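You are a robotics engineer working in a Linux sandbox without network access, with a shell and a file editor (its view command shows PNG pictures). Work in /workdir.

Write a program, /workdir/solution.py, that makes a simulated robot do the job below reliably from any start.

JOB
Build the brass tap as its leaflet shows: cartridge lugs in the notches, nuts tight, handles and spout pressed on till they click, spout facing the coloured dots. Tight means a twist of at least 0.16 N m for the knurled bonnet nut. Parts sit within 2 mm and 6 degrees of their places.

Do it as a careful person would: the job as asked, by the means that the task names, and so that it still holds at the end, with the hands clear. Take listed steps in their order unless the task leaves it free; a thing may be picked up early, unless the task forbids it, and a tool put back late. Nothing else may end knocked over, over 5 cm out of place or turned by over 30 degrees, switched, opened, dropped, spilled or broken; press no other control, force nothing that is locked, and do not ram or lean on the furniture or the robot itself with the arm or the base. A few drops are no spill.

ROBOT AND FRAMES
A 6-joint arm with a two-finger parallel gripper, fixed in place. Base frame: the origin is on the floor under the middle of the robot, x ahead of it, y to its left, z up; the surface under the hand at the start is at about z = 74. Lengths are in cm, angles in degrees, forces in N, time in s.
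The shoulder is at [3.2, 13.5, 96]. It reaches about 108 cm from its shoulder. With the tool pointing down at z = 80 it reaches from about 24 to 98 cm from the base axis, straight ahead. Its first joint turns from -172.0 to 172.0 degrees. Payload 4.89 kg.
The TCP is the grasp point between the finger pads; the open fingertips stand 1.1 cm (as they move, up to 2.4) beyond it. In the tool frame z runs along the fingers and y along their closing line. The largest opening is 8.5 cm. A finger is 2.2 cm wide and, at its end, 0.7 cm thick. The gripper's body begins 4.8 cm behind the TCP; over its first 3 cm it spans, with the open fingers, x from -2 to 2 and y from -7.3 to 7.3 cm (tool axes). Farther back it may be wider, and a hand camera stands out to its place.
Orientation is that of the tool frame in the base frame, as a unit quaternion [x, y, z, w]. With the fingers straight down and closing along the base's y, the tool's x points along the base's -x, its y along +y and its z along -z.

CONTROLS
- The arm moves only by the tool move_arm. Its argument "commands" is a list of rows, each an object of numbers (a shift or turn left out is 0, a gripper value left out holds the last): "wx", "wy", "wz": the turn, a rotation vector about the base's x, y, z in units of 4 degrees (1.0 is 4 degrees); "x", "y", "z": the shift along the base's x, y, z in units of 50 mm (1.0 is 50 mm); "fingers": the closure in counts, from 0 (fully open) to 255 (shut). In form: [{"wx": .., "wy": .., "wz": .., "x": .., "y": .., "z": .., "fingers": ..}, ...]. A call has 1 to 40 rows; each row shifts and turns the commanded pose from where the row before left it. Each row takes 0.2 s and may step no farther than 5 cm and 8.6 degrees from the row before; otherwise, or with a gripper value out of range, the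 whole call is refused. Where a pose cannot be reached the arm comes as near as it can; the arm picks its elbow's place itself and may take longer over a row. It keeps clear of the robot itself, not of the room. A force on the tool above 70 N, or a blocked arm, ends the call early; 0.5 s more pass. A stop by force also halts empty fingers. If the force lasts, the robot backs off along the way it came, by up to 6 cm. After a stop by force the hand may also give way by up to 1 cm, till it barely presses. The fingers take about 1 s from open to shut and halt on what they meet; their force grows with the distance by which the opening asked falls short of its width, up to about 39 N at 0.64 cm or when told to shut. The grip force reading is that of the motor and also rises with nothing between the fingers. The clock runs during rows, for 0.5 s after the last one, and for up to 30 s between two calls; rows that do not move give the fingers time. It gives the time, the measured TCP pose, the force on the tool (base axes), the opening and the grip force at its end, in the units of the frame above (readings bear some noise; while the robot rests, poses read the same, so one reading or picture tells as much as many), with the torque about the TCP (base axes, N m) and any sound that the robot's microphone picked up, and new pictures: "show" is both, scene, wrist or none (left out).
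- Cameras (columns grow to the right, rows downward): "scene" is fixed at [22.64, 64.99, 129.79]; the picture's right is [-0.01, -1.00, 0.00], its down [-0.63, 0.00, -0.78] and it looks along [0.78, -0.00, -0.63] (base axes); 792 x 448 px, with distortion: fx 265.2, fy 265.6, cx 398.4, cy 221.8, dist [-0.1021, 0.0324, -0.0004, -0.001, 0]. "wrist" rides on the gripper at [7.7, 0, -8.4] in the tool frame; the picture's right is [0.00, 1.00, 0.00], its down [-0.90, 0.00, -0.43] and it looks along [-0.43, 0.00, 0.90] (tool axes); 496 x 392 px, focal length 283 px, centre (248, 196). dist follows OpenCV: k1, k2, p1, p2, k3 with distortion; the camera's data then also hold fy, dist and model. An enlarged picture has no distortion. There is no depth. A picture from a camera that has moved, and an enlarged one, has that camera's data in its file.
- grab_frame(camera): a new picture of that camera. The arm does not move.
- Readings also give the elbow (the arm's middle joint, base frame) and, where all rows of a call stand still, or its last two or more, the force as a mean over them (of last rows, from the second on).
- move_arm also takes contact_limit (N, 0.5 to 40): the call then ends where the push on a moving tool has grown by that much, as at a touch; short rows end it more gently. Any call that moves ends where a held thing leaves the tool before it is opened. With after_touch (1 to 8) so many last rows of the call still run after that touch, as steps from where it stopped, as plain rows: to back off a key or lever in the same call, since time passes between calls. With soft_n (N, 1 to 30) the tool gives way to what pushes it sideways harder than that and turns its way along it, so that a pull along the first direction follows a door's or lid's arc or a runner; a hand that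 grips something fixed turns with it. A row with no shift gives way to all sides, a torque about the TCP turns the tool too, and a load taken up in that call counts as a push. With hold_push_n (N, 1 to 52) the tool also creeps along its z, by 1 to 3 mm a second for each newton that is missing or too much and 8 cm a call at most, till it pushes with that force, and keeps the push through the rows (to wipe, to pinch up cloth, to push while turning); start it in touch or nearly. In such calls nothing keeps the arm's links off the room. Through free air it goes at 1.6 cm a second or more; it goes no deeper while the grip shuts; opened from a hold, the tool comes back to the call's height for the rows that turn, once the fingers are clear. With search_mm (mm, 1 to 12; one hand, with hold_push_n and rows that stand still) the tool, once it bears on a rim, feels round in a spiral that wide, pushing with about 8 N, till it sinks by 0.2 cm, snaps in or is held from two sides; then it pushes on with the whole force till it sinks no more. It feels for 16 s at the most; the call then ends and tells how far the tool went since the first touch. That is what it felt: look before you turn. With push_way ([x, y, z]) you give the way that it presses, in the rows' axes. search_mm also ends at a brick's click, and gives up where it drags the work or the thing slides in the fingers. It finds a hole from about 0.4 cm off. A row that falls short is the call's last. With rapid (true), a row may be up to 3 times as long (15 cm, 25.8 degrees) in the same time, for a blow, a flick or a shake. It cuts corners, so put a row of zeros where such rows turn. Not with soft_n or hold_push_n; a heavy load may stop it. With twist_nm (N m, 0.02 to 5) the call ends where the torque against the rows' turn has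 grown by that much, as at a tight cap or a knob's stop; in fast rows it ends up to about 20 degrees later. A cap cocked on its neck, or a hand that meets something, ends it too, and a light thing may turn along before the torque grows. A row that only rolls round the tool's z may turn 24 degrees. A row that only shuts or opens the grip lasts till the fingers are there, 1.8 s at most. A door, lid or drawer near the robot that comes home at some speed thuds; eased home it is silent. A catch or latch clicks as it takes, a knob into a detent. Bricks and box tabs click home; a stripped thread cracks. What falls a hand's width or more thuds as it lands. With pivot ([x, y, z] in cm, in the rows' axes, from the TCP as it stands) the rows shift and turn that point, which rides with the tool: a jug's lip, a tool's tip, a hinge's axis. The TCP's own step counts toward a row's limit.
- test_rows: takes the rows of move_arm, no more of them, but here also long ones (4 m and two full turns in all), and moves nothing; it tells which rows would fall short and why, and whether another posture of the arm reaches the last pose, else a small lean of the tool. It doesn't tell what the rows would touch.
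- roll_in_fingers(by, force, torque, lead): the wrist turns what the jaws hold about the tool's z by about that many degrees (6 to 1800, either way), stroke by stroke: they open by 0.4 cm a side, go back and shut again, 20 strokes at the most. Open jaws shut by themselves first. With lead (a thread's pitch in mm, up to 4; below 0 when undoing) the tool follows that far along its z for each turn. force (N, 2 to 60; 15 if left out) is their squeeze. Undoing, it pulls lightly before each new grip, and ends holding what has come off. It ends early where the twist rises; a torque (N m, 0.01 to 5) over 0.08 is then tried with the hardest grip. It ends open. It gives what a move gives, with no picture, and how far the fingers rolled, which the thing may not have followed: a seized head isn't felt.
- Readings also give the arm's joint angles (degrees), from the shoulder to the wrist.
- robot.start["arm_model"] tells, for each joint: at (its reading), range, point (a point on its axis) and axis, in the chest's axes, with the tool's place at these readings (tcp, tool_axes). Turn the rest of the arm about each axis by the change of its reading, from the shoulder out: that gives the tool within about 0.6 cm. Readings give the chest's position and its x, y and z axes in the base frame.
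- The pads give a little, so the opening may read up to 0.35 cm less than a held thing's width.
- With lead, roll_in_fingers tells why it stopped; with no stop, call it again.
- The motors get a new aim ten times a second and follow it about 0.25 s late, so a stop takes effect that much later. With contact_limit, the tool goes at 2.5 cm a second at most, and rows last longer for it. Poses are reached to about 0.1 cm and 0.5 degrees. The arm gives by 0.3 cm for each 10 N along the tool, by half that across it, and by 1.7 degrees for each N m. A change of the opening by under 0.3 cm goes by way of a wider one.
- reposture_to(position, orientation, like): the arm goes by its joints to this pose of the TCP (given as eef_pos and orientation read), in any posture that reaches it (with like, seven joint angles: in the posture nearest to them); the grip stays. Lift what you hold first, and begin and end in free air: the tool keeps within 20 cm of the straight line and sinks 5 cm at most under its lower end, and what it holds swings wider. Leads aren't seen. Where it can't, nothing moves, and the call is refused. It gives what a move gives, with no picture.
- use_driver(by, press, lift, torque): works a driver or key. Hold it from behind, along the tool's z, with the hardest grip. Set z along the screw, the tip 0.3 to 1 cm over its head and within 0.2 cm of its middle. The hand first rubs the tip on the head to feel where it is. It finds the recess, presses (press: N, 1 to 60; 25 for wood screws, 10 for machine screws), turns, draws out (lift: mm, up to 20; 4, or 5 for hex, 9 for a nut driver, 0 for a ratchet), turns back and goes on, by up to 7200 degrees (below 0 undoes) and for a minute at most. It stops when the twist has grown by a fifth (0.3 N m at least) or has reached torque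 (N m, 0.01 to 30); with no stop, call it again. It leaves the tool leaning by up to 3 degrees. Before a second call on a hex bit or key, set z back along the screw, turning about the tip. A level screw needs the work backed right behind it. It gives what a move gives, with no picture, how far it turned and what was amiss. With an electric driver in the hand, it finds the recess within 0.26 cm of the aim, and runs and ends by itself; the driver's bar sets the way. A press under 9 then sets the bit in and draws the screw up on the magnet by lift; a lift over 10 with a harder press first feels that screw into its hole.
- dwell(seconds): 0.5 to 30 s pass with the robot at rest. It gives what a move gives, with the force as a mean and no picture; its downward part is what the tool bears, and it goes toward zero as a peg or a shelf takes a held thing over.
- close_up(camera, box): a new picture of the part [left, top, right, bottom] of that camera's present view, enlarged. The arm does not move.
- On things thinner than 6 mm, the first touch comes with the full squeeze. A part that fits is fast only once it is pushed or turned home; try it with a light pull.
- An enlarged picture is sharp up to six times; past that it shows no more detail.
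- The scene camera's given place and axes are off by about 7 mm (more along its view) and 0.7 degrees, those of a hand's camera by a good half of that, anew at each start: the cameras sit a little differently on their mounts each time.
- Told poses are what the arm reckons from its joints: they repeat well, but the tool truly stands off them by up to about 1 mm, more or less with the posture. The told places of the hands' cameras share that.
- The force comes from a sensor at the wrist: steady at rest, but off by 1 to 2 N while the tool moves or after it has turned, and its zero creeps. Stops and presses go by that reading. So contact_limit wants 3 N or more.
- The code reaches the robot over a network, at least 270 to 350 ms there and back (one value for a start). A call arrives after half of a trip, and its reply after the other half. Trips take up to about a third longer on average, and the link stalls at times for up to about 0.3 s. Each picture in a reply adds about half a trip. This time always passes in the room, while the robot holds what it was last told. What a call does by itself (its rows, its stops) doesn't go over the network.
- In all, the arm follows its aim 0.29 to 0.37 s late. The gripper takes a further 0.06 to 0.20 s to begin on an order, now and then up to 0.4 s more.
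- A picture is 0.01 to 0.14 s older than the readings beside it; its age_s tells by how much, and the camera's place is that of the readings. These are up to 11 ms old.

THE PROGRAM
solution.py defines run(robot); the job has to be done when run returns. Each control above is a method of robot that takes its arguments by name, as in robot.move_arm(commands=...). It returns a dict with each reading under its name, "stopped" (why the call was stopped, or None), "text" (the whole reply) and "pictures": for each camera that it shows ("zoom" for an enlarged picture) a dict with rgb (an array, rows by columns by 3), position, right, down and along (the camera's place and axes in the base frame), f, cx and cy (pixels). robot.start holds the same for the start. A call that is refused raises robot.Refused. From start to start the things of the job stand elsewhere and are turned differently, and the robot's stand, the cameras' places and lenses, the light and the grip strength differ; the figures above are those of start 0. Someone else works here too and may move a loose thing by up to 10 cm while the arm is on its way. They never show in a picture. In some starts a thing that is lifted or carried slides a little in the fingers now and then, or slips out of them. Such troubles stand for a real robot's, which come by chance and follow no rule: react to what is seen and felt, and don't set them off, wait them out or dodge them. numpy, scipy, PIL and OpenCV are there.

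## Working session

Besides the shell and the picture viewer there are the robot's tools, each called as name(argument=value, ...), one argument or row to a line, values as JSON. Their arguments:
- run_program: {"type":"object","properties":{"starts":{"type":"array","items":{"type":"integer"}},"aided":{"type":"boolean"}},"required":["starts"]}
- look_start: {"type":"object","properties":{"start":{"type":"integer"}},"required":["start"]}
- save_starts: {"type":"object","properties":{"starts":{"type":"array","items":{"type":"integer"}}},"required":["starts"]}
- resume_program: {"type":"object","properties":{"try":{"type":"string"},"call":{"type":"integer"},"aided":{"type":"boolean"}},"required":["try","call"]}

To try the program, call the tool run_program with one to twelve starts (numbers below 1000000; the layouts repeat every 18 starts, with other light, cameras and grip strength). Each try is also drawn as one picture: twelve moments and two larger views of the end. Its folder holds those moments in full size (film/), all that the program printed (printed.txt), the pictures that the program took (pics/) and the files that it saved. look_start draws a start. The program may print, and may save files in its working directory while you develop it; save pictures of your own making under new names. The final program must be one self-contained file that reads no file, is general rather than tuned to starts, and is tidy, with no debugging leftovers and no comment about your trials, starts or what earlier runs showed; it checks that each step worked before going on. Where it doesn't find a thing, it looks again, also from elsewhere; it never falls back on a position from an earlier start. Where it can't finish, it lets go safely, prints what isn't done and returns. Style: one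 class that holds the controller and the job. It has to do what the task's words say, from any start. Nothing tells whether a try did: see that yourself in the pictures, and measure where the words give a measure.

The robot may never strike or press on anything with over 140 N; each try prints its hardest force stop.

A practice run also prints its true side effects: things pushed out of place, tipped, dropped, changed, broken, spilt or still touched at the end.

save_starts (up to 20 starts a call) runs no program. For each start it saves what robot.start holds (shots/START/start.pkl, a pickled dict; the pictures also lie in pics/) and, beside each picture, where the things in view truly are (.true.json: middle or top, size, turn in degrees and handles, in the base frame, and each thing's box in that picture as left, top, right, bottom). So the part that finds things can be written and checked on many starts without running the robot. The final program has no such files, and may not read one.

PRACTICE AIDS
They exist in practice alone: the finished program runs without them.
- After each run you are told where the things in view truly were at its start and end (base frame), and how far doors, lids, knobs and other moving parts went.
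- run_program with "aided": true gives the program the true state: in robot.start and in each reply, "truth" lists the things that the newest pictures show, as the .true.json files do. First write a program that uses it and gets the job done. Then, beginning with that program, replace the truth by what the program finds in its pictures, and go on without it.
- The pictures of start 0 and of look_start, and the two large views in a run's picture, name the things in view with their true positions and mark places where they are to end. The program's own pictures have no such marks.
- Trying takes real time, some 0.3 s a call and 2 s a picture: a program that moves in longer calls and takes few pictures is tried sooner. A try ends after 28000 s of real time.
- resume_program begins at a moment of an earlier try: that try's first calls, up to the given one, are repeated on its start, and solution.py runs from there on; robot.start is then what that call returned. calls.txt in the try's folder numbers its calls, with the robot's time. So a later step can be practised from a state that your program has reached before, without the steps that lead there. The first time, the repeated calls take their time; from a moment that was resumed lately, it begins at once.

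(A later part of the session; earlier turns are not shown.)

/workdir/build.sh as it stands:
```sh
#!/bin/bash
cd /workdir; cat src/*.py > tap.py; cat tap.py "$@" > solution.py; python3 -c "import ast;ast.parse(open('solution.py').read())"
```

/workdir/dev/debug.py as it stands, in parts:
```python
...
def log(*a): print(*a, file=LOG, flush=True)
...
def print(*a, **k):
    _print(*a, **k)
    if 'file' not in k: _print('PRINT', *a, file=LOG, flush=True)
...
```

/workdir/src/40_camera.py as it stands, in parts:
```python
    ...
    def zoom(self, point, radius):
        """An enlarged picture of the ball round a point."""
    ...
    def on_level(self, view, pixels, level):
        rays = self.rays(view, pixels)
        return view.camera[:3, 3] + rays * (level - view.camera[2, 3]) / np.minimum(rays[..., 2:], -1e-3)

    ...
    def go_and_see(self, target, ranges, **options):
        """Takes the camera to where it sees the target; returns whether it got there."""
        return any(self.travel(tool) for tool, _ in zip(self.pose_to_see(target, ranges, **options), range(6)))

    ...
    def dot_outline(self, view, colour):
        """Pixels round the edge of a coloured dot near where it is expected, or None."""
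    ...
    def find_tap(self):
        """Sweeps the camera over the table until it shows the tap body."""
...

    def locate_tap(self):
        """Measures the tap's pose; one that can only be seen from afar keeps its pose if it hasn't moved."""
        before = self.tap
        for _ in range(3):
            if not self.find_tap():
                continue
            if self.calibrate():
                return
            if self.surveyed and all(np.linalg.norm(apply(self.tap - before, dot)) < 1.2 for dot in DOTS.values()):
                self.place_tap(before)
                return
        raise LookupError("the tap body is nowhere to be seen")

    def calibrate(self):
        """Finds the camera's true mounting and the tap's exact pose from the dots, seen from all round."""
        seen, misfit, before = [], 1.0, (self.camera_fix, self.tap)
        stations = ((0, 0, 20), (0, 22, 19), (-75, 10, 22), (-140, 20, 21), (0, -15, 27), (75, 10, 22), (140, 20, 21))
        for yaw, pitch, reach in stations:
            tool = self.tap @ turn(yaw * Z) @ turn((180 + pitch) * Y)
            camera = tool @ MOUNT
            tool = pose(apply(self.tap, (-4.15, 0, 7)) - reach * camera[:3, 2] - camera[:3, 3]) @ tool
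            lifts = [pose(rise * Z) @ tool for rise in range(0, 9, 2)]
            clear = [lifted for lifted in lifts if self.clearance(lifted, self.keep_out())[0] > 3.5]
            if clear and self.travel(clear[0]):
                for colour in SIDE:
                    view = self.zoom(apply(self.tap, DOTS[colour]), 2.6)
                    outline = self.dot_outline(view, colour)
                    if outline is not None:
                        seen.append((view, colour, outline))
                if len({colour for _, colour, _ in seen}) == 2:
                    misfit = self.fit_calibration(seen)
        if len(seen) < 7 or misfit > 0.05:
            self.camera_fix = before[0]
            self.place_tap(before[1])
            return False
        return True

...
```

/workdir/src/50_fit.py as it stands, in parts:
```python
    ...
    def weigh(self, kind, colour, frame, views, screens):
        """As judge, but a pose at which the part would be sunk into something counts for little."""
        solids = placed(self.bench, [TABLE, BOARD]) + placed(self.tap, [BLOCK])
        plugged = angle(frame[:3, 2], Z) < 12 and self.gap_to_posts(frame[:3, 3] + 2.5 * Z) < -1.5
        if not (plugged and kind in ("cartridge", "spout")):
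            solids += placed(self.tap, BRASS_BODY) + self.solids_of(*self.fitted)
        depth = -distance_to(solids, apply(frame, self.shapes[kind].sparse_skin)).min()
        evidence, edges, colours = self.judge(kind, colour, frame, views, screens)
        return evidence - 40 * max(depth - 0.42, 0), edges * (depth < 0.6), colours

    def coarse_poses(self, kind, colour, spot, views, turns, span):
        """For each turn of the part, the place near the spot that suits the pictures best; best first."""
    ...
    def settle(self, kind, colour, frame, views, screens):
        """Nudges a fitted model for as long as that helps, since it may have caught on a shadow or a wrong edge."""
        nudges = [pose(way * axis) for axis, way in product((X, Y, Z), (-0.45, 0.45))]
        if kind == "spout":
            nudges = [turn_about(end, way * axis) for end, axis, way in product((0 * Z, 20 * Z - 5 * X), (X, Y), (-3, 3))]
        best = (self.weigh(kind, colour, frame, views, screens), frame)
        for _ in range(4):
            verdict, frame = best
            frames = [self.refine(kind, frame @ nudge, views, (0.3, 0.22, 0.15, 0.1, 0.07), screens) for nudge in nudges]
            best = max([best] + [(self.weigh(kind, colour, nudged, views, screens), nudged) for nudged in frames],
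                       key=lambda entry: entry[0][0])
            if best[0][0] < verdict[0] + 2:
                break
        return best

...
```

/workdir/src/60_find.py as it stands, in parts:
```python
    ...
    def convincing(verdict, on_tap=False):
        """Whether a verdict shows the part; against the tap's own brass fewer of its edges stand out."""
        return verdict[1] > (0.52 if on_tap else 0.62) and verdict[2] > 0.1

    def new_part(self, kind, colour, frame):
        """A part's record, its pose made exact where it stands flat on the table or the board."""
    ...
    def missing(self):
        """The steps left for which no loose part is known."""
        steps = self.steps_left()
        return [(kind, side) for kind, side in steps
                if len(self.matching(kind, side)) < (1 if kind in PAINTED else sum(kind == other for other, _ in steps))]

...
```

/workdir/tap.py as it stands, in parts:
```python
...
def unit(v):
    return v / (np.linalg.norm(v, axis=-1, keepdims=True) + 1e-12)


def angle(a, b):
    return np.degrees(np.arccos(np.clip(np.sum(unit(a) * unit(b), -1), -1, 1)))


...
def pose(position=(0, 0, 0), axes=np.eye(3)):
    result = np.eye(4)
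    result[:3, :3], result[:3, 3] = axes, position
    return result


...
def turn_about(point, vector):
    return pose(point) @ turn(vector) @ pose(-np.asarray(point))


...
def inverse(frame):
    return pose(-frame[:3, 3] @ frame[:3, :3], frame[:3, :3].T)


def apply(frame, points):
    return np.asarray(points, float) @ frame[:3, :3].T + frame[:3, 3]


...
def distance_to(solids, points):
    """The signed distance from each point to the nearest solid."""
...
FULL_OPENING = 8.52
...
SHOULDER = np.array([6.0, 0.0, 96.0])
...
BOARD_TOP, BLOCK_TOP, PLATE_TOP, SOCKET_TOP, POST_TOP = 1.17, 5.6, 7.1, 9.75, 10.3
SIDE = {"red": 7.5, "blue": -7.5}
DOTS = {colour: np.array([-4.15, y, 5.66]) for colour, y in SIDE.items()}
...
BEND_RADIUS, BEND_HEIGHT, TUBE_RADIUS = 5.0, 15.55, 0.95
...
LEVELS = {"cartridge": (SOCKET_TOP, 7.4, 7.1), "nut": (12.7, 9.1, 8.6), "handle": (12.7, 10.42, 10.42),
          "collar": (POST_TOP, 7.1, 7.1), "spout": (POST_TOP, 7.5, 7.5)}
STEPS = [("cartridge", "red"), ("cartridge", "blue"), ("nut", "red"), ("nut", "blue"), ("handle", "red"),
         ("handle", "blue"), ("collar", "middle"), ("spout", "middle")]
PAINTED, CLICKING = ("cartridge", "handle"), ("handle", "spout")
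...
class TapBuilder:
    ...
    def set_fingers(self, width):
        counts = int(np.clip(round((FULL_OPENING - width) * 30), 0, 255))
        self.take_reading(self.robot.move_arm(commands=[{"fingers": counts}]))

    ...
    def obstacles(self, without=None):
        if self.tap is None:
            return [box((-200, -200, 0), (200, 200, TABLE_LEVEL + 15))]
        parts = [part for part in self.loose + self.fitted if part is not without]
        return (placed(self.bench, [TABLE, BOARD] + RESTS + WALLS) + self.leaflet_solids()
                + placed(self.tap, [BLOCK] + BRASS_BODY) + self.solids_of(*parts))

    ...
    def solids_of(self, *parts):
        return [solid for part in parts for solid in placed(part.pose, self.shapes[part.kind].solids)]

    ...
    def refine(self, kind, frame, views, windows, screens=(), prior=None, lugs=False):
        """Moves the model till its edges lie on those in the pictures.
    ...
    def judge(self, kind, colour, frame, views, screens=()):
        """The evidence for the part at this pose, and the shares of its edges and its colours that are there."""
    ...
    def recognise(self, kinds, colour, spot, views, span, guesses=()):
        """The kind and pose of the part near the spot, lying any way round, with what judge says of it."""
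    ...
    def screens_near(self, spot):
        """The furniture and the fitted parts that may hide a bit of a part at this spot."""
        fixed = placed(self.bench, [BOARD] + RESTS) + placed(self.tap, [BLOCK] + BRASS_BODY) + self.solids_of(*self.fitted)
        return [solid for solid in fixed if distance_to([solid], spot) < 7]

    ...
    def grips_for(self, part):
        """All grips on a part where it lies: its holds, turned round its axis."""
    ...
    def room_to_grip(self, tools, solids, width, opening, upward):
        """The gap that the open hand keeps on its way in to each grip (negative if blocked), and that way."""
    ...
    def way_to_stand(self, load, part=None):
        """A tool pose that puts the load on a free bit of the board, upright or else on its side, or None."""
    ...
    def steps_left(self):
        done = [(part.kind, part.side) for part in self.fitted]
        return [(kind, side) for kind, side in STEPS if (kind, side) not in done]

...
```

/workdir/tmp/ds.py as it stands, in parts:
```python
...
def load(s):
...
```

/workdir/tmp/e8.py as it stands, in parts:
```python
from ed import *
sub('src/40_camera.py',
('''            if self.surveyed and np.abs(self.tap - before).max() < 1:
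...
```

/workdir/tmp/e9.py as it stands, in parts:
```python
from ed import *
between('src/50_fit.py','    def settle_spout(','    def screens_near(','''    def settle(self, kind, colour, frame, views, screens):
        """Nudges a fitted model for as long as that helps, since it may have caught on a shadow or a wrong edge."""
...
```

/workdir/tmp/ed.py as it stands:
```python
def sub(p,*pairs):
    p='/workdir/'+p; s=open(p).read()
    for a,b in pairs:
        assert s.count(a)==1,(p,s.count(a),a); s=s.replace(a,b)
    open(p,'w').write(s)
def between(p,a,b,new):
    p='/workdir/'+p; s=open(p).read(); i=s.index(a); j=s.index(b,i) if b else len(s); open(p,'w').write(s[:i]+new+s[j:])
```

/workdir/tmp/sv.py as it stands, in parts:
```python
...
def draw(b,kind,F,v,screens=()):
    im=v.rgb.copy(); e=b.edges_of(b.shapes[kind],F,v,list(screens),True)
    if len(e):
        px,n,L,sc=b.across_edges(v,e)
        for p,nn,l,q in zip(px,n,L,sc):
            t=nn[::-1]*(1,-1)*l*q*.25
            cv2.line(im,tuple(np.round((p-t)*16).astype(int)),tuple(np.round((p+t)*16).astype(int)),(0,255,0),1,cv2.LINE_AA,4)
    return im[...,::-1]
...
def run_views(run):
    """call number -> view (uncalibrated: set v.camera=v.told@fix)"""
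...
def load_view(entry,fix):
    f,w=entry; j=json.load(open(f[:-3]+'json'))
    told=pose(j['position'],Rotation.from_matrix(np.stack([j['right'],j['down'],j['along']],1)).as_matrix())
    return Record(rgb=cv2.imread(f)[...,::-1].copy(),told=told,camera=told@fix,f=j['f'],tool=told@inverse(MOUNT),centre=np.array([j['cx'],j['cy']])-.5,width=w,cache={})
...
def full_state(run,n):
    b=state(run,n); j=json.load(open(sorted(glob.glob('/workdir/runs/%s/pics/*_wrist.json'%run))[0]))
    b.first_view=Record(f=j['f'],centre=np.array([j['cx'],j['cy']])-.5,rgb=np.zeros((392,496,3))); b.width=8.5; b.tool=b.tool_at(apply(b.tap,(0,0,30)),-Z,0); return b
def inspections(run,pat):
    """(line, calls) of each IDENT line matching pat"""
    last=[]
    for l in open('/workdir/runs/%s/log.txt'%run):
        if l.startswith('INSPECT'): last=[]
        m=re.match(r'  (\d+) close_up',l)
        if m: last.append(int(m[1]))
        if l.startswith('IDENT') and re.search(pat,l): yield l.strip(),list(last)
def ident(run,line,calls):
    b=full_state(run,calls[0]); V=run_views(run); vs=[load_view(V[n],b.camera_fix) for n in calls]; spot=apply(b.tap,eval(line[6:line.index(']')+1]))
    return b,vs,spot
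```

View /workdir/tmp/m.jpg

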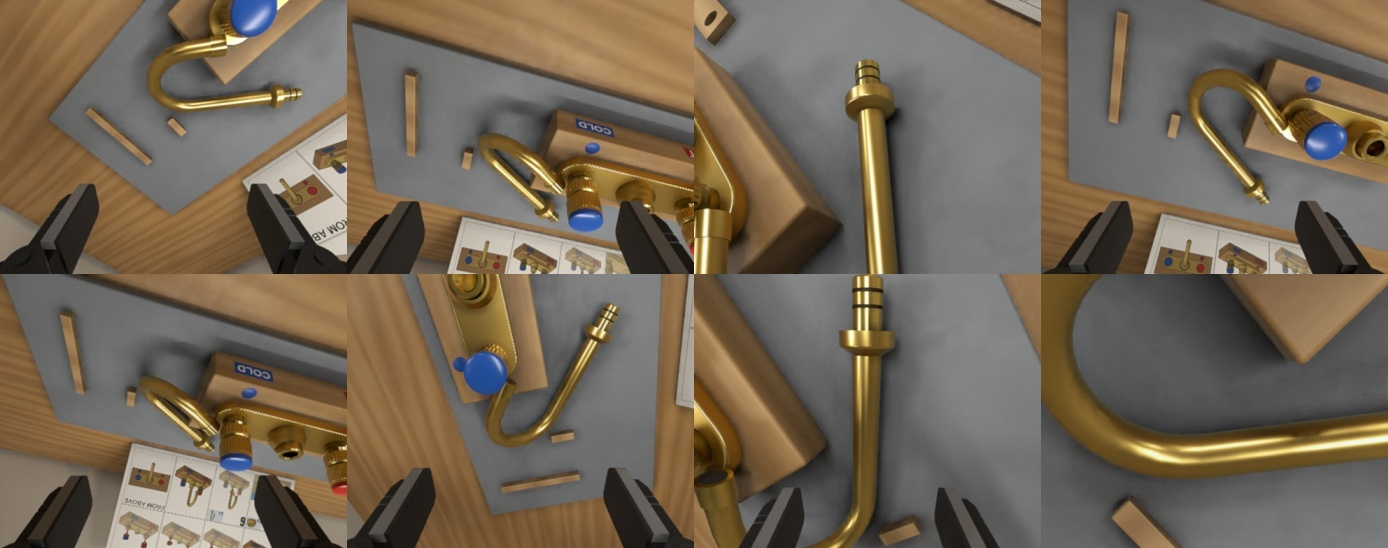

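```bash
cd /workdir && export OMP_NUM_THREADS=1 OPENBLAS_NUM_THREADS=1 && cat > tmp/c12.py <<'EOF'
import sys; sys.path.insert(0,'/workdir/tmp')
from sv import *
run='029_start4'; V=run_views(run); ims=[]
ls=list(inspections(run,'spout'))
for (l,c),extra in zip([ls[0],ls[3],ls[5]],(914,1186,1558)):
    b,vs,spot=ident(run,l,c); b.loose=[]
    k,F,v=b.recognise(['spout'],None,spot,vs,5.0)
    print(l,np.round(v,2),apply(inverse(b.tap),F[:3,3]).round(2),F[:3,2].round(3),F[:3,0].round(2))
    extra=min(n for n in V if n>=extra); w=load_view(V[extra],b.camera_fix)
    screens=b.screens_near(spot)
    ims+=[draw(b,k,F,x,screens) for x in (vs+vs)[:3]+[w]]
    prior=(F,b.shapes[k].middle,np.eye(4),(0.3,0.3,0.02,0.3,0.3,2))
    seen=b.refine(k,F,[w],(0.25,0.15,0.1,0.07,0.05),screens,prior); print('  last look',np.round(b.judge(k,None,seen,[w],screens),2),np.abs(seen-F).max().round(2))
    F2=b.refine(k,F,vs+[w],(0.5,.4,.3,0.25,0.15,0.1,0.07,0.05),screens); print('  joint',np.round(b.judge(k,None,F2,vs+[w],screens),2),apply(inverse(b.tap),F2[:3,3]).round(2),F2[:3,2].round(3),F2[:3,0].round(2))
ims=[cv2.resize(np.ascontiguousarray(i),None,fx=.8,fy=.8,interpolation=cv2.INTER_AREA) for i in ims]
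cv2.imwrite('/workdir/tmp/m.jpg',np.vstack([np.hstack(ims[i:i+4]) for i in range(0,len(ims),4)]))
b=full_state(run,419); p=[p for p in b.loose if p.kind=='nut'][0]
grips=b.grips_for(p); tools=p.pose@np.linalg.inv([g.in_hand for g in grips]); tilts=angle(tools[:,:3,2],-Z)
for g,t,tool in zip(grips,tilts,tools):
    if round(float(angle(g.in_hand[:3,2],-Z)))==55 and t<37:
        print(round(t),round(g.cost),g.in_hand[:3,2].round(2),b.room_to_grip(tool[None],b.obstacles(without=p),g.width,g.width+2,0)[0].round(2),b.way_to_stand(g,p) is not None)
EOF
python3 tmp/c12.py
```

```text
Traceback (most recent call last):
  File "/workdir/tmp/c12.py", line 6, in <module>
    b,vs,spot=ident(run,l,c); b.loose=[]
              ~~~~~^^^^^^^^^
  File "/workdir/tmp/sv.py", line 52, in ident
    b=full_state(run,calls[0]); V=run_views(run); vs=[load_view(V[n],b.camera_fix) for n in calls]; spot=apply(b.tap,eval(line[6:line.index(']')+1]))
  File "/workdir/tmp/sv.py", line 41, in full_state
    b=state(run,n); j=json.load(open(sorted(glob.glob('/workdir/runs/%s/pics/*_wrist.json'%run))[0]))
  File "/workdir/tmp/sv.py", line 39, in state
    b=builder(); st=pickle.load(open('/workdir/runs/%s/states.pkl'%run,'rb')); k=max(x for x in st if x<=n); b.__dict__.update(pickle.loads(st[k])); b.__dict__.setdefault('bench',b.tap); return b
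                                                                                 ~~~^^^^^^^^^^^^^^^^^^^^^^^
ValueError: max() iterable argument is empty
```

View /workdir/tmp/m.jpg

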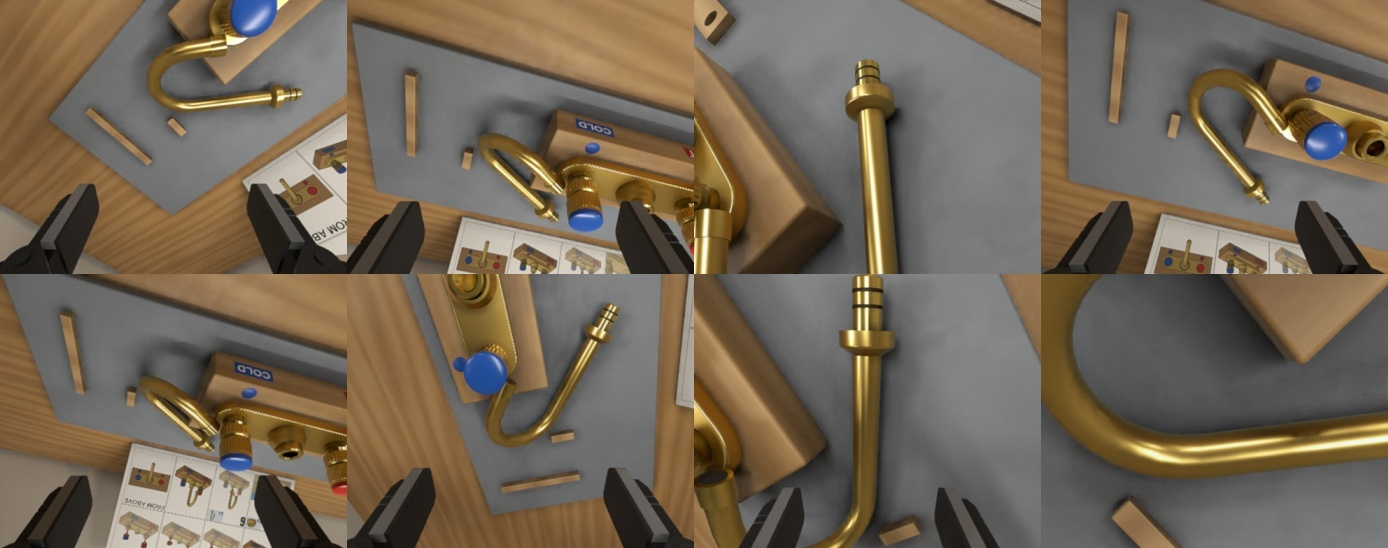

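```bash
cd /workdir && export OMP_NUM_THREADS=1 OPENBLAS_NUM_THREADS=1 && sed -i 's/\[ls\[0\],ls\[3\],ls\[5\]\]/[ls[1],ls[4],ls[6]]/' tmp/c12.py && python3 tmp/c12.py
```

```text
IDENT [1.3, -14.6, 5.0] 2 ('spout', None, 89.5) [118.64   0.76   0.33] [14.66 -5.22  3.03] [-0.609 -0.793  0.009] [ 0.7  -0.54 -0.47]
  last look [32.43  0.57  0.53] 0.11
  joint [155.57   0.72   0.38] [14.7  -5.2   2.94] [-0.608 -0.794  0.004] [ 0.7  -0.54 -0.47]
IDENT [1.5, -15.2, 5.0] 3 ('spout', None, 95.4) [189.74   0.72   0.41] [14.62 -5.06  3.06] [-0.558 -0.826 -0.078] [ 0.73 -0.44 -0.52]
  last look [51.86  0.6   0.58] 0.03
  joint [340.91   0.87   0.54] [14.71 -5.1   2.93] [-0.589 -0.806 -0.059] [ 0.67 -0.45 -0.59]
IDENT [0.6, -14.2, 4.0] 3 ('spout', None, 93.0) [260.5    0.88   0.51] [14.7  -5.12  2.86] [-0.588 -0.807 -0.052] [ 0.67 -0.45 -0.59]
  last look [77.73  0.85  0.65] 0.06
  joint [336.32   0.87   0.54] [14.66 -5.12  2.9 ] [-0.586 -0.809 -0.055] [ 0.68 -0.45 -0.59]
35 98 [ 0.82  0.   -0.57] [-0.52] True
35 86 [ 0.82  0.   -0.57] [-0.82] True
35 98 [-0.82  0.   -0.57] [1.03] False
35 86 [-0.82  0.   -0.57] [1.] False
```

```bash
cd /workdir && grep -n -B12 -A3 'did not close on the nut' runs/029_start13/log.txt | cut -c1-200; grep -n -A12 'FIT_PART nut red' runs/029_start13/log.txt | grep -v '^[0-9]*-  ' | cut -c1-160 | head -20; grep -n 'ADD nut' runs/029_start13/log.txt | head -5; echo; grep -n -B14 -A14 'fingers met something' runs/029_start5/log.txt | cut -c1-200; grep -n 'ADD cart' runs/029_start5/log.txt
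```

```text
257-SEAT cartridge [-0.02, 0.01, -0.06] tilt 0.3 yaw -179.5 2 [23.59, 0.86, 0.63] (-90.0, 0, 81.1)
258-FIT_PART nut red
259-STATE 184
260-PICK_UP nut
261-  185 move_arm t354 {} 16 [70.31, 33.8, 83.93] F [-0.5, -1.3, -2.8] T [0.21, -0.12, -0.08] w 8.47 
262-  186 move_arm t355 {} 1 [70.29, 33.79, 83.94] F [-0.6, -1.7, -1.9] T [0.24, -0.15, -0.08] w 6.48 
263-  187 close_up [160, 120, 344, 266]
264-  188 move_arm t357 {} 1 [70.29, 33.79, 83.94] F [-0.8, -2.0, -2.4] T [0.28, -0.18, -0.09] w 5.68 
265-  189 move_arm t358 {} 1 [70.22, 33.87, 82.29] F [0.4, -1.6, -2.6] T [0.25, 0.01, -0.08] w 5.68 
266-  190 move_arm t361 {'contact_limit': 6} 11 [70.28, 33.73, 77.63] F [0.3, -0.8, 0.3] T [0.1, 0.04, 0.0] w 5.68 
267-  191 move_arm t363 {} 1 [70.26, 33.73, 77.62] F [0.0, -0.2, 0.4] T [0.04, 0.01, -0.01] w 0.0 
268-  192 move_arm t365 {} 1 [70.26, 33.75, 77.65] F [0.5, -0.5, 0.3] T [0.07, 0.05, -0.02] w 5.6 
269:PRINT Setback: the fingers did not close on the nut as planned.
270-RECOVER
271-  193 move_arm t367 {} 3 [70.26, 33.76, 80.11] F [-0.5, 0.0, -0.2] T [0.0, -0.08, -0.02] w 5.6 
272-  194 move_arm t368 {} 2 [70.25, 33.77, 84.37] F [-0.3, 0.4, -0.9] T [-0.07, -0.05, -0.03] w 5.6 
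258:FIT_PART nut red
259-STATE 184
260-PICK_UP nut
269-PRINT Setback: the fingers did not close on the nut as planned.
270-RECOVER
--
298:FIT_PART nut red
299-STATE 218
300-SURVEY [array([13.24833109, 22.41234424])]
303-INSPECT [73.3, 24.3, 76.4] 1.2
308-IDENT [16.7, 13.1, 2.0] 2 ('nut', None, 0.0)
309-ADD nut None [16.7, 13.1, 1.1] 0.0
310-PICK_UP nut
--
354:FIT_PART nut red
355-STATE 262
356-LOOK_ON_TAP nut red
65:ADD nut None [13.2, 22.4, 1.2] 0.0
80:ADD nut None [-3.9, 32.3, 1.2] 0.0
309:ADD nut None [16.7, 13.1, 1.1] 0.0
402:ADD nut None [0.3, 15.6, 1.2] 0.0
423:ADD nut None [-0.0, 7.5, 9.0] 0.0

269-  203 close_up [179, 67, 270, 139]
270-  204 move_arm t404 {} 9 [56.01, 13.03, 91.32] F [-0.6, 2.1, 0.5] T [-0.24, -0.17, -0.05] w 8.51 
271-  205 close_up [135, 222, 221, 290]
272-  206 close_up [279, 100, 368, 170]
273-FIT_PART cartridge blue
274-STATE 206
275-PICK_UP cartridge
276-  207 move_arm t409 {} 11 [76.37, 10.47, 84.34] F [2.2, 2.8, -0.4] T [-0.29, 0.14, -0.1] w 8.51 
277-  208 move_arm t410 {} 1 [76.36, 10.5, 84.34] F [2.2, 3.0, -0.3] T [-0.3, 0.15, -0.11] w 6.53 
278-  209 close_up [176, 107, 324, 224]
279-  210 move_arm t413 {} 1 [76.36, 10.5, 84.34] F [1.9, 3.2, -0.1] T [-0.3, 0.1, -0.06] w 3.44 
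280-  211 move_arm t414 {} 3 [74.93, 7.24, 80.86] F [1.6, 2.9, 0.1] T [-0.25, 0.08, -0.04] w 3.44 
281-  212 move_arm t416 {'contact_limit': 6} 11 [74.71, 6.39, 80.0] F [1.2, 0.1, -0.2] T [-0.05, 0.1, -0.09] w 3.44 ['stopped in row 6: the force on the tool changed by as much as was aske']
282-  213 move_arm t418 {'contact_limit': 6} 8 [74.49, 6.29, 79.81] F [0.8, 0.3, 1.2] T [0.01, 0.0, -0.01] w 3.44 ['stopped in row 3: the force on the tool changed by as much as was aske']
283:PRINT Setback: the fingers met something on the way to the cartridge.
284-RECOVER
285-  214 move_arm t420 {} 3 [74.53, 6.27, 82.31] F [-0.8, -0.4, -0.2] T [0.01, -0.07, 0.05] w 3.44 
286-  215 move_arm t421 {} 1 [74.46, 6.24, 84.75] F [-0.2, 0.2, -0.2] T [-0.04, 0.0, 0.01] w 3.44 
287-  216 move_arm t423 {} 1 [74.45, 6.24, 84.84] F [-0.1, 0.0, -0.5] T [-0.05, 0.02, 0.01] w 8.51 
288-  217 move_arm t426 {} 11 [55.1, 10.37, 109.0] F [-2.7, -1.9, -1.0] T [0.25, -0.29, 0.02] w 8.51 
289-  218 grab_frame 
290-  219 move_arm t429 {} 7 [45.46, 32.58, 109.03] F [-3.1, -2.0, -0.1] T [0.29, -0.37, 0.01] w 8.51 
291-  220 grab_frame 
292-CALIBRATE
293-  221 move_arm t433 {} 9 [56.97, 11.51, 90.48] F [-3.0, -2.9, 0.0] T [0.38, -0.32, 0.02] w 8.51 
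294-  222 close_up [303, 153, 397, 227]
295-  223 close_up [104, 154, 196, 227]
296-  224 move_arm t436 {} 3 [60.84, 11.55, 91.34] F [-1.1, -1.0, -0.2] T [0.11, -0.07, -0.07] w 8.51 
297-  225 close_up [301, 159, 389, 229]
92:ADD cartridge red [24.2, 27.2, 0.0] 0.0
99:ADD cartridge blue [19.8, 1.8, 1.2] 0.0
126:ADD cartridge red [0.0, 7.5, 7.1] 0.0
203:ADD cartridge blue [0.0, 7.5, 7.0] 0.0
231:ADD cartridge blue [13.0, -7.0, 1.2] 0.0
245:ADD cartridge blue [9.4, -12.2, 2.1] 90.0
328:ADD cartridge blue [9.2, -12.0, 2.1] 90.0
338:ADD cartridge red [12.7, -7.1, 1.1] 0.0
358:ADD cartridge blue [14.4, -29.8, 2.2] 90.0
372:ADD cartridge blue [14.4, -29.9, 2.1] 90.0
392:ADD cartridge blue [15.0, -29.0, 1.1] 0.0
406:ADD cartridge blue [15.0, -29.1, 1.1] 0.0
430:ADD cartridge blue [-0.0, -7.6, 7.0] 1.0
```

```bash
cd /workdir/tmp && cat > e10.py <<'EOF'
from ed import *
sub('src/50_fit.py',
('''        """As judge, but a pose at which the part would be sunk into something counts for little."""
''','''        """As judge, but a pose that sinks the part into something or doubles a fitted part counts for little."""
'''),
('''        depth = -distance_to(solids, apply(frame, self.shapes[kind].sparse_skin)).min()
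''','''        depth = -distance_to(solids, apply(frame, self.shapes[kind].sparse_skin)).min()
        alike = [part for part in self.fitted if (part.kind == "cartridge") == (kind == "cartridge")]
        if kind != "spout":
            depth = max(depth, 0.8 - distance_to(self.solids_of(*alike), apply(frame, self.shapes[kind].middle)) * 2)
'''),
('''            nudges = [turn_about(end, way * axis) for end, axis, way in product((0 * Z, 20 * Z - 5 * X), (X, Y), (-3, 3))]
''','''            nudges = [turn_about(end, way * axis) for end, axis, way in product((0 * Z, 20 * Z - 5 * X), (X, Y), (-3, 3))]
            nudges += [turn_about(leg, way * Z) for leg, way in product((0 * X, -2 * BEND_RADIUS * X), (-7, 7))]
'''))
between('src/40_camera.py','    def locate_tap(self):','    def calibrate(self):','''    def tap_in_place(self):
        """Whether the dots, or the one that no part hides, are still where they were measured."""
        errors = []
        for colour in SIDE:
            spot = apply(self.tap, DOTS[colour])
            if self.go_and_see(spot, (22, 28, 34, 40), slant=20):
                view = self.zoom(spot, 2.6)
                outline = self.dot_outline(view, colour)
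                if outline is not None:
                    shift = np.linalg.norm(self.on_level(view, outline, spot[2]).mean(0) - spot)
                    errors.append(shift / np.linalg.norm(view.camera[:3, 3] - spot))
        return bool(errors) and max(errors) < 0.006

    def locate_tap(self):
        """Makes sure of the tap's pose, measuring it anew unless it is seen not to have moved."""
        self.set_fingers(FULL_OPENING)
        for _ in range(3):
            before = self.tap
            if self.surveyed and self.tap_in_place() or self.find_tap() and self.calibrate():
                return
            if self.surveyed and self.doubt > 9: return
        raise LookupError("the tap body is nowhere to be seen")

''')
EOF
python3 - <<'EOF'
import re
s=open('/workdir/tmp/e10.py').read()
s=s.replace('''            before = self.tap
            if self.surveyed and self.tap_in_place() or self.find_tap() and self.calibrate():
                return
            if self.surveyed and self.doubt > 9: return
''','''            if self.surveyed and self.tap_in_place() or self.find_tap() and self.calibrate():
                return
''')
s+='''
sub('src/40_camera.py',("""        self.set_fingers(FULL_OPENING)
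        found = self.tap_from_dots""","""        found = self.tap_from_dots"""))
sub('src/60_find.py',
("""        for size, least in ((4.0, 0.16), (1.2, 0.09)):
""","""        only_spout = self.missing() == STEPS[-1:]
        for size, least in ((4.0, 0.05),) if only_spout else ((4.0, 0.16), (1.2, 0.09)):
"""),
("""        found = [(*self.recognise(kinds, colour, spot, views, 5.0 if big else 2.2), colour) for kinds, colour in sorts]
        kind, frame, verdict, colour = max(found, key=lambda entry: entry[2][0])
        return self.new_part(kind, colour, frame) if self.convincing(verdict) else None
""","""        found = [(*self.recognise(kinds, colour, spot, views, 5.0 if big else 2.2), colour) for kinds, colour in sorts]
        kind, frame, verdict, colour = max(found, key=lambda entry: entry[2][0])
        needed = any(kind == other and colour in (side, None) for other, side in self.steps_left())
        return self.new_part(kind, colour, frame) if needed and self.convincing(verdict) else None
"""),
("""Looks for a part on the tap's three posts, where""","""Looks for a part on the tap's posts and between them, where"""),
("""        for y in sorted((0, *SIDE.values()), key=lambda y: abs(y - SIDE.get(side, 0)))[:1 if big else 3]:
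            spot = apply(self.tap, (-4, 0, 24) if big else (0, y, POST_TOP + 0.5))
""","""        for y in sorted(np.linspace(*SIDE.values(), 5), key=lambda y: abs(y - SIDE.get(side, 0)))[:1 if big else 5]:
            post = y in (0, *SIDE.values())
            spot = apply(self.tap, (-4, 0, 24) if big else (0, y, POST_TOP + 0.5 if post else PLATE_TOP + 1.5))
"""),
("""            guesses = [self.tap @ pose((0, y, level)) @ way for level, way in product((meets, rests), ways_up)]
""","""            levels = (meets, rests) if post else (PLATE_TOP,)
            guesses = [self.tap @ pose((0, y, level)) @ way for level, way in product(levels, ways_up)]
"""))
sub('src/70_handle.py',
("""        for spot in spots[np.argsort(costs)[:12]]:
""","""        for spot in spots[np.argsort(costs)[:20]]:
"""),
("""            if gaps.max() > 0.55:
                outward = np.abs(tools[:, :3, :3] @ axis @ unit((spot - SHOULDER) * (1, 1, 0)))
""","""            tops = tools[:, :3, :3] @ axis
            if load.kind != "spout" and up is not axis:
                reaches = np.arange(6, 25, 3.0)
                next_grip = spot + 2 * Z + unit(tops + Z)[:, None] * reaches[:, None]
                gaps = np.minimum(gaps, (distance_to(solids[2:], next_grip) - np.minimum(0.7 * reaches, 8)).min(1))
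            if gaps.max() > 0.55:
                outward = np.abs(tops @ unit((spot - SHOULDER) * (1, 1, 0)))
"""))
'''
open('/workdir/tmp/e10.py','w').write(s)
EOF
python3 e10.py && cd .. && ./build.sh && export OMP_NUM_THREADS=1 OPENBLAS_NUM_THREADS=1 && python3 tmp/c12.py | head -9
cat > tmp/c13.py <<'EOF'
import sys; sys.path.insert(0,'/workdir/tmp')
from sv import *
# replay every look_on_tap of the drop runs
for run in sys.argv[1:]:
    V=run_views(run); L=open('/workdir/runs/%s/log.txt'%run).read().split('\n'); done=0
    for i,l in enumerate(L):
        if not l.startswith('LOOK_ON_TAP'): continue
        _,kind,side=l.split(); calls=[]; res=None
        for m in L[i+1:]:
            if not m.startswith('  '): res=m; break
            x=re.match(r'  (\d+) close_up',m)
            if x: calls.append(int(x[1]))
        if kind=='spout' or not calls or done>7: continue
        done+=1
        b=full_state(run,calls[0]); colour=side if kind in PAINTED else None; meets,rests,_=LEVELS[kind]
        ways=[np.eye(4), turn_about(b.shapes[kind].middle, 180 * X)]; out=[]
        for k,y in enumerate(sorted((0,7.5,-7.5),key=lambda y:abs(y-SIDE.get(side,0)))):
            vs=[load_view(V[n],b.camera_fix) for n in calls[2*k:2*k+2]]
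            if not vs: break
            for yy in (y,)+((y/2,) if y else ()):
                post=yy==y
                spot=apply(b.tap,(0,yy,POST_TOP+.5 if post else PLATE_TOP+1.5)); g=[b.tap@pose((0,yy,lv))@w for lv,w in product((meets,rests) if post else (PLATE_TOP,),ways)]
                _,F,v=b.recognise([kind],colour,spot,vs,3.5,g)
                out.append('%s y%.1f %s t%.0f %s'%('HIT' if v[0]>15 and b.convincing(v,True) else '',yy,apply(inverse(b.tap),F[:3,3]).round(1),angle(F[:3,2],Z),np.round(v,2)))
        print(run,calls[0],kind,side,'was:',res[:50]); [print('     ',o) for o in out]
EOF
(python3 tmp/c13.py 029_start5 029_start16 029_start4 > tmp/o1.txt & python3 tmp/c13.py 029_start13 > tmp/o2.txt; wait); cat tmp/o1.txt tmp/o2.txt
```

```text
IDENT [1.3, -14.6, 5.0] 2 ('spout', None, 89.5) [181.42   0.9    0.53] [14.88 -5.15  2.91] [-0.585 -0.808 -0.062] [ 0.68 -0.45 -0.58]
  last look [59.05  0.77  0.72] 0.35
  joint [238.56   0.88   0.56] [14.74 -5.1   2.98] [-0.587 -0.807 -0.061] [ 0.68 -0.45 -0.58]
IDENT [1.5, -15.2, 5.0] 3 ('spout', None, 95.4) [256.54   0.87   0.51] [14.75 -5.16  2.74] [-0.597 -0.801 -0.036] [ 0.66 -0.47 -0.59]
  last look [77.41  0.84  0.69] 0.1
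  joint [340.75   0.87   0.54] [14.71 -5.11  2.92] [-0.59  -0.806 -0.058] [ 0.67 -0.45 -0.59]
IDENT [0.6, -14.2, 4.0] 3 ('spout', None, 93.0) [260.5    0.88   0.51] [14.7  -5.12  2.86] [-0.588 -0.807 -0.052] [ 0.67 -0.45 -0.59]
  last look [77.73  0.85  0.65] 0.06
  joint [336.32   0.87   0.54] [14.66 -5.12  2.9 ] [-0.586 -0.809 -0.055] [ 0.68 -0.45 -0.59]
029_start5 140 cartridge blue was: ADD cartridge blue [0.0, 7.5, 7.0] 0.0
       y-7.5 [-0.3 -7.3  6.3] t5 [-3.42  0.33 -0.02]
       y-3.8 [-1.9 -1.1  7.1] t7 [-4.29  0.36  0.08]
       y0.0 [-0.4  0.1  6.9] t2 [5.38 0.45 0.77]
       y7.5 [0.  7.5 7. ] t0 [4.41 0.   0.33]
       y3.8 [ 0.6  4.7 12.5] t170 [-14.52   0.21  -0.36]
029_start16 139 cartridge blue was: ADD cartridge blue [1.6, -5.0, 7.0] 0.0
      HIT y-7.5 [ 1.6 -5.   7. ] t0 [35.76  0.95  0.37]
      HIT y-3.8 [ 1.6 -5.   7. ] t0 [35.76  0.95  0.37]
029_start16 233 nut blue was: ADD nut None [-0.0, -7.5, 9.0] 1.0
      HIT y-7.5 [-0.  -7.5  9. ] t1 [47.93  0.89  0.77]
       y-3.8 [-0.7 -4.3  9.1] t172 [2.93 0.14 0.89]
029_start16 326 handle blue was: ADD handle blue [-0.0, -7.6, 10.5] 3.0
      HIT y-7.5 [-0.  -7.6 10.5] t3 [59.75  0.85  0.81]
       y-3.8 [-0.2  0.6  9.2] t141 [-4.26  0.    0.68]
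029_start4 677 handle blue was: ADD handle blue [-0.1, -7.5, 10.4] 1.0
      HIT y-7.5 [-0.1 -7.5 10.4] t1 [58.94  0.84  0.81]
      HIT y-3.8 [-0.3 -6.8 10.5] t16 [46.33  0.71  0.78]
029_start4 744 collar middle was: ADD collar None [-0.1, 0.1, 9.2] 14.0
      HIT y0.0 [-0.1  0.1  9.2] t14 [52.89  0.94  0.92]
029_start13 265 nut red was: LOOK_ON_TAP nut blue
       y7.5 [-0.6  8.   7.2] t29 [9.37 0.   0.95]
       y3.8 [-0.4  0.   7.6] t163 [-14.45   0.     1.  ]
       y0.0 [-0.5  0.   8.8] t8 [9.58 0.   0.93]
       y-7.5 [-0.5 -7.9  7.2] t30 [4.82 0.   0.94]
       y-3.8 [-0.6 -0.5  8.3] t172 [-2.13  0.    1.  ]
029_start13 280 nut blue was: SURVEY [array([-0.0859851 ,  7.54129829])]
       y-7.5 [-0.4 -7.2  9. ] t15 [2.18 0.36 0.4 ]
       y-3.8 [ 0.2 -7.7  8.3] t33 [8.99 0.41 0.6 ]
       y0.0 [0.4 0.5 9.1] t19 [8.6  0.41 0.68]
       y7.5 [-0.3  7.3  8.9] t17 [6.09 0.39 0.45]
       y3.8 [-0.8  3.5  7.5] t12 [2.9  0.12 0.96]
029_start13 369 nut blue was: ADD nut None [-0.1, 7.6, 8.5] 0.0
       y-7.5 [-0.6 -7.3  7.6] t6 [4.17 0.   0.98]
      HIT y-3.8 [ 0.2 -3.7  6.9] t1 [59.98  0.88  0.97]
       y0.0 [ 0.1 -0.2  9. ] t9 [7.38 0.41 0.4 ]
       y7.5 [-0.1  7.9  7.3] t141 [-2.58  0.    0.93]
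       y3.8 [0.2 3.9 7.3] t19 [-3.14  0.11  0.79]
029_start13 452 nut blue was: ADD nut None [-0.1, 7.5, 8.6] 1.0
       y-7.5 [-2.9 -6.  10.5] t162 [20.86  0.42  0.79]
      HIT y-3.8 [ 0.2 -3.7  7.1] t1 [57.4   0.88  0.91]
       y0.0 [ 0.4 -0.5  9.2] t23 [13.81  0.46  0.74]
       y7.5 [0.3 7.4 7.9] t18 [-0.55  0.    0.94]
       y3.8 [-2.   1.   8.9] t111 [1.27 0.   0.98]
029_start13 535 nut blue was: ADD nut None [-0.0, 7.5, 8.6] 1.0
       y-7.5 [-0.3 -7.8  7. ] t32 [-0.28  0.    0.89]
      HIT y-3.8 [ 0.1 -3.7  7. ] t0 [56.99  0.86  0.97]
       y0.0 [-0.2  0.   9.2] t9 [10.05  0.33  0.74]
       y7.5 [0.2 7.5 7.4] t8 [2.22 0.   0.98]
       y3.8 [0.4 3.9 8.8] t163 [2.42 0.13 0.87]
029_start13 618 nut blue was: ADD nut None [-0.1, 7.5, 8.6] 0.0
       y-7.5 [-0.4 -7.5  7.7] t22 [11.45  0.    0.87]
      HIT y-3.8 [ 0.1 -3.8  7.1] t1 [61.88  0.89  0.97]
       y0.0 [-0.  0.  9.] t6 [12.84  0.35  0.76]
       y7.5 [-0.4  7.5  8. ] t145 [-2.26  0.    1.  ]
       y3.8 [0.5 4.  9.2] t144 [2.65 0.1  0.91]
029_start13 701 nut blue was: ADD nut None [-0.1, 7.5, 8.6] 0.0
       y-7.5 [-0.1 -7.7  9.1] t9 [10.21  0.45  0.43]
      HIT y-3.8 [ 0.2 -3.7  7. ] t1 [56.12  0.85  0.96]
       y0.0 [0.1 0.  9. ] t2 [11.42  0.37  0.67]
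       y7.5 [0.1 8.1 7.3] t23 [-3.6   0.    0.92]
       y3.8 [0.1 7.7 9.4] t170 [-5.13  0.    0.97]
029_start13 796 nut blue was: ADD nut None [-0.1, 7.5, 8.7] 3.0
       y-7.5 [-0.4 -7.7  8.4] t16 [11.74  0.43  0.58]
      HIT y-3.8 [ 0.2 -3.7  7. ] t1 [54.51  0.84  0.96]
       y0.0 [ 0.4 -0.4  9.1] t15 [10.69  0.39  0.8 ]
       y7.5 [0.1 7.7 7.2] t7 [1.33 0.   0.99]
       y3.8 [0.2 7.6 7.6] t21 [-0.15  0.    0.97]
```

```bash
cd /workdir
cd tmp && cat > e11.py <<'EOF'
from ed import *
sub('src/60_find.py',
("""        for y in sorted(np.linspace(*SIDE.values(), 5), key=lambda y: abs(y - SIDE.get(side, 0)))[:1 if big else 5]:
            post = y in (0, *SIDE.values())
""","""        posts = sorted((0, *SIDE.values()), key=lambda y: abs(y - SIDE.get(side, 0)))
        for y in posts[:1] if big else posts + [y / 2 for y in posts if y]:
            post = y in posts
"""))
EOF
python3 e11.py; cd ..; ./build.sh; awk 'length>120{print FILENAME":"FNR": "$0}' src/*.py; python3 -m pyflakes tap.py 2>&1 | head
```

```text
src/30_arm.py:163:         frame, half = (self.bench @ pose(22 * X), 40) if self.leaflet is None else (self.leaflet, LEAFLET_WIDTH / 2 + 0.5)
src/30_arm.py:165:         return placed(frame, prop + placed(turn(LEAFLET_LEAN * Y), [box((-0.3, -half, 0), (0.3, half, LEAFLET_LENGTH))]))
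src/40_camera.py:216:         start = np.r_[self.camera_fix[:3, 3], turn_of(self.camera_fix), self.tap[:3, 3], turn_of(self.tap)[2], DOT_RADIUS]
src/50_fit.py:12:         hidden = self.sample(shape.section, np.stack([np.hypot(way[..., 0], way[..., 1]), way[..., 2]], -1) / CELL).any(1)
src/50_fit.py:76:         return np.linalg.norm(tones[:, 4:] + tones[:, 3:-1] - tones[:, 1:-3] - tones[:, :-4], axis=-1) / 2, offsets[2:-2]
src/50_fit.py:94:                 appeal = np.minimum(here, 0.3) * (here >= np.maximum(before, after)) / (1 + (offsets[1:-1] / window * 2) ** 2)
src/50_fit.py:158:                                      borderMode=cv2.BORDER_REPLICATE) for image in (view.rgb, self.likeness(view, colour))]
src/50_fit.py:176:                 at = np.clip(np.round(np.vstack([pixels, bits])).astype(int) - small.reach, 0, small.patches.shape[1] - 1)
src/50_fit.py:209:             nudges = [turn_about(end, way * axis) for end, axis, way in product((0 * Z, 20 * Z - 5 * X), (X, Y), (-3, 3))]
src/50_fit.py:214:             frames = [self.refine(kind, frame @ nudge, views, (0.3, 0.22, 0.15, 0.1, 0.07), screens) for nudge in nudges]
src/50_fit.py:241:         fixed = placed(self.bench, [BOARD] + RESTS) + placed(self.tap, [BLOCK] + BRASS_BODY) + self.solids_of(*self.fitted)
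src/60_find.py:16:                 view, points @ frames[:, :3, :3].transpose(0, 2, 1) + frames[:, None, :3, 3])[0]) for points in (inside, outside))
src/60_find.py:81:                 around = spot * (1, 1, 0) + grid(*[np.arange(-3, 3.1, 0.25) * size] * 2, self.tap[2, 3] + np.arange(1, 12, 0.5))
src/60_find.py:97:             if any(self.sample(self.materials(view)[colour], self.project(view, near)[0]).sum() > 1.5 for view in views):
src/60_find.py:135:                 if len(self.matching(kind, side)) < (1 if kind in PAINTED else sum(kind == other for other, _ in steps))]
src/70_handle.py:17:                     @ pose((aside, 0, PAD_HALF * abs(np.sin(np.radians(lean))))) @ turn((180 + lean) * Y) @ pose(-tip * Z))
src/70_handle.py:22:                 holds.append(Record(tool=tool, width=width, pinch=apply(tool, pinched.mean(0)), cost=cost - 20 * firmness))
src/70_handle.py:25:             tool = pose(shape.middle) @ turn(90 * Z) @ turn(side * X) @ pose((aside, 0, 0.6 - self.fingertip(shape.height)))
src/70_handle.py:26:             holds.append(Record(tool=tool, width=shape.height, pinch=shape.middle, cost=END_TO_END_COST + 10 * abs(aside)))
src/70_handle.py:103:         view = self.zoom(apply(part.pose, 6 * Z if part.kind == "spout" else shape.middle), 9 if part.kind == "spout" else 4.5)
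src/70_handle.py:155:                                          (grid((-0.5, 0, 0.5), (0,), (-0.5, 0, 0.5, 1)), (-12, 0, 12), (1, 0.1, 1, 1.5, 10, 6))):
src/70_handle.py:157:                 frame = pose(view.tool[:3, :3] @ shift) @ turn_about(apply(expected, pinch), pitch * view.tool[:3, 1]) @ expected
src/70_handle.py:158:                 frame = self.refine(part.kind, frame, [view], (0.35, 0.25, 0.15, 0.1, 0.07, 0.05), (), (expected, pinch, view.tool, spreads))
src/70_handle.py:165:             frame = self.refine(part.kind, frame, [view], (0.05, 0.05, 0.04), (), (frame, pinch, view.tool, spreads), lugs=True)
src/70_handle.py:186:         costs = np.maximum(reach - 72, 0) + np.linalg.norm(spots - self.tool[:3, 3], axis=1) / 12 - 3 * np.minimum(room, 7)
src/80_job.py:16:         gaps = np.min([self.clearance(pose(rise * Z) @ tools, solids, part.width + 1.6, False) for rise in (0, 3, 6)], 0)
src/80_job.py:46:         """Turns the cartridge to and fro under a light push until its lugs have sunk into the notches or are held by them."""
src/80_job.py:100:         verdict, part.pose = max(((self.judge(part.kind, part.colour, frame, views, screens), frame) for frame in frames),
src/80_job.py:147:         """Works through the leaflet, trying a step again after a setback, and checks the handles once more at the end."""
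python3.13: No module named pyflakes
```

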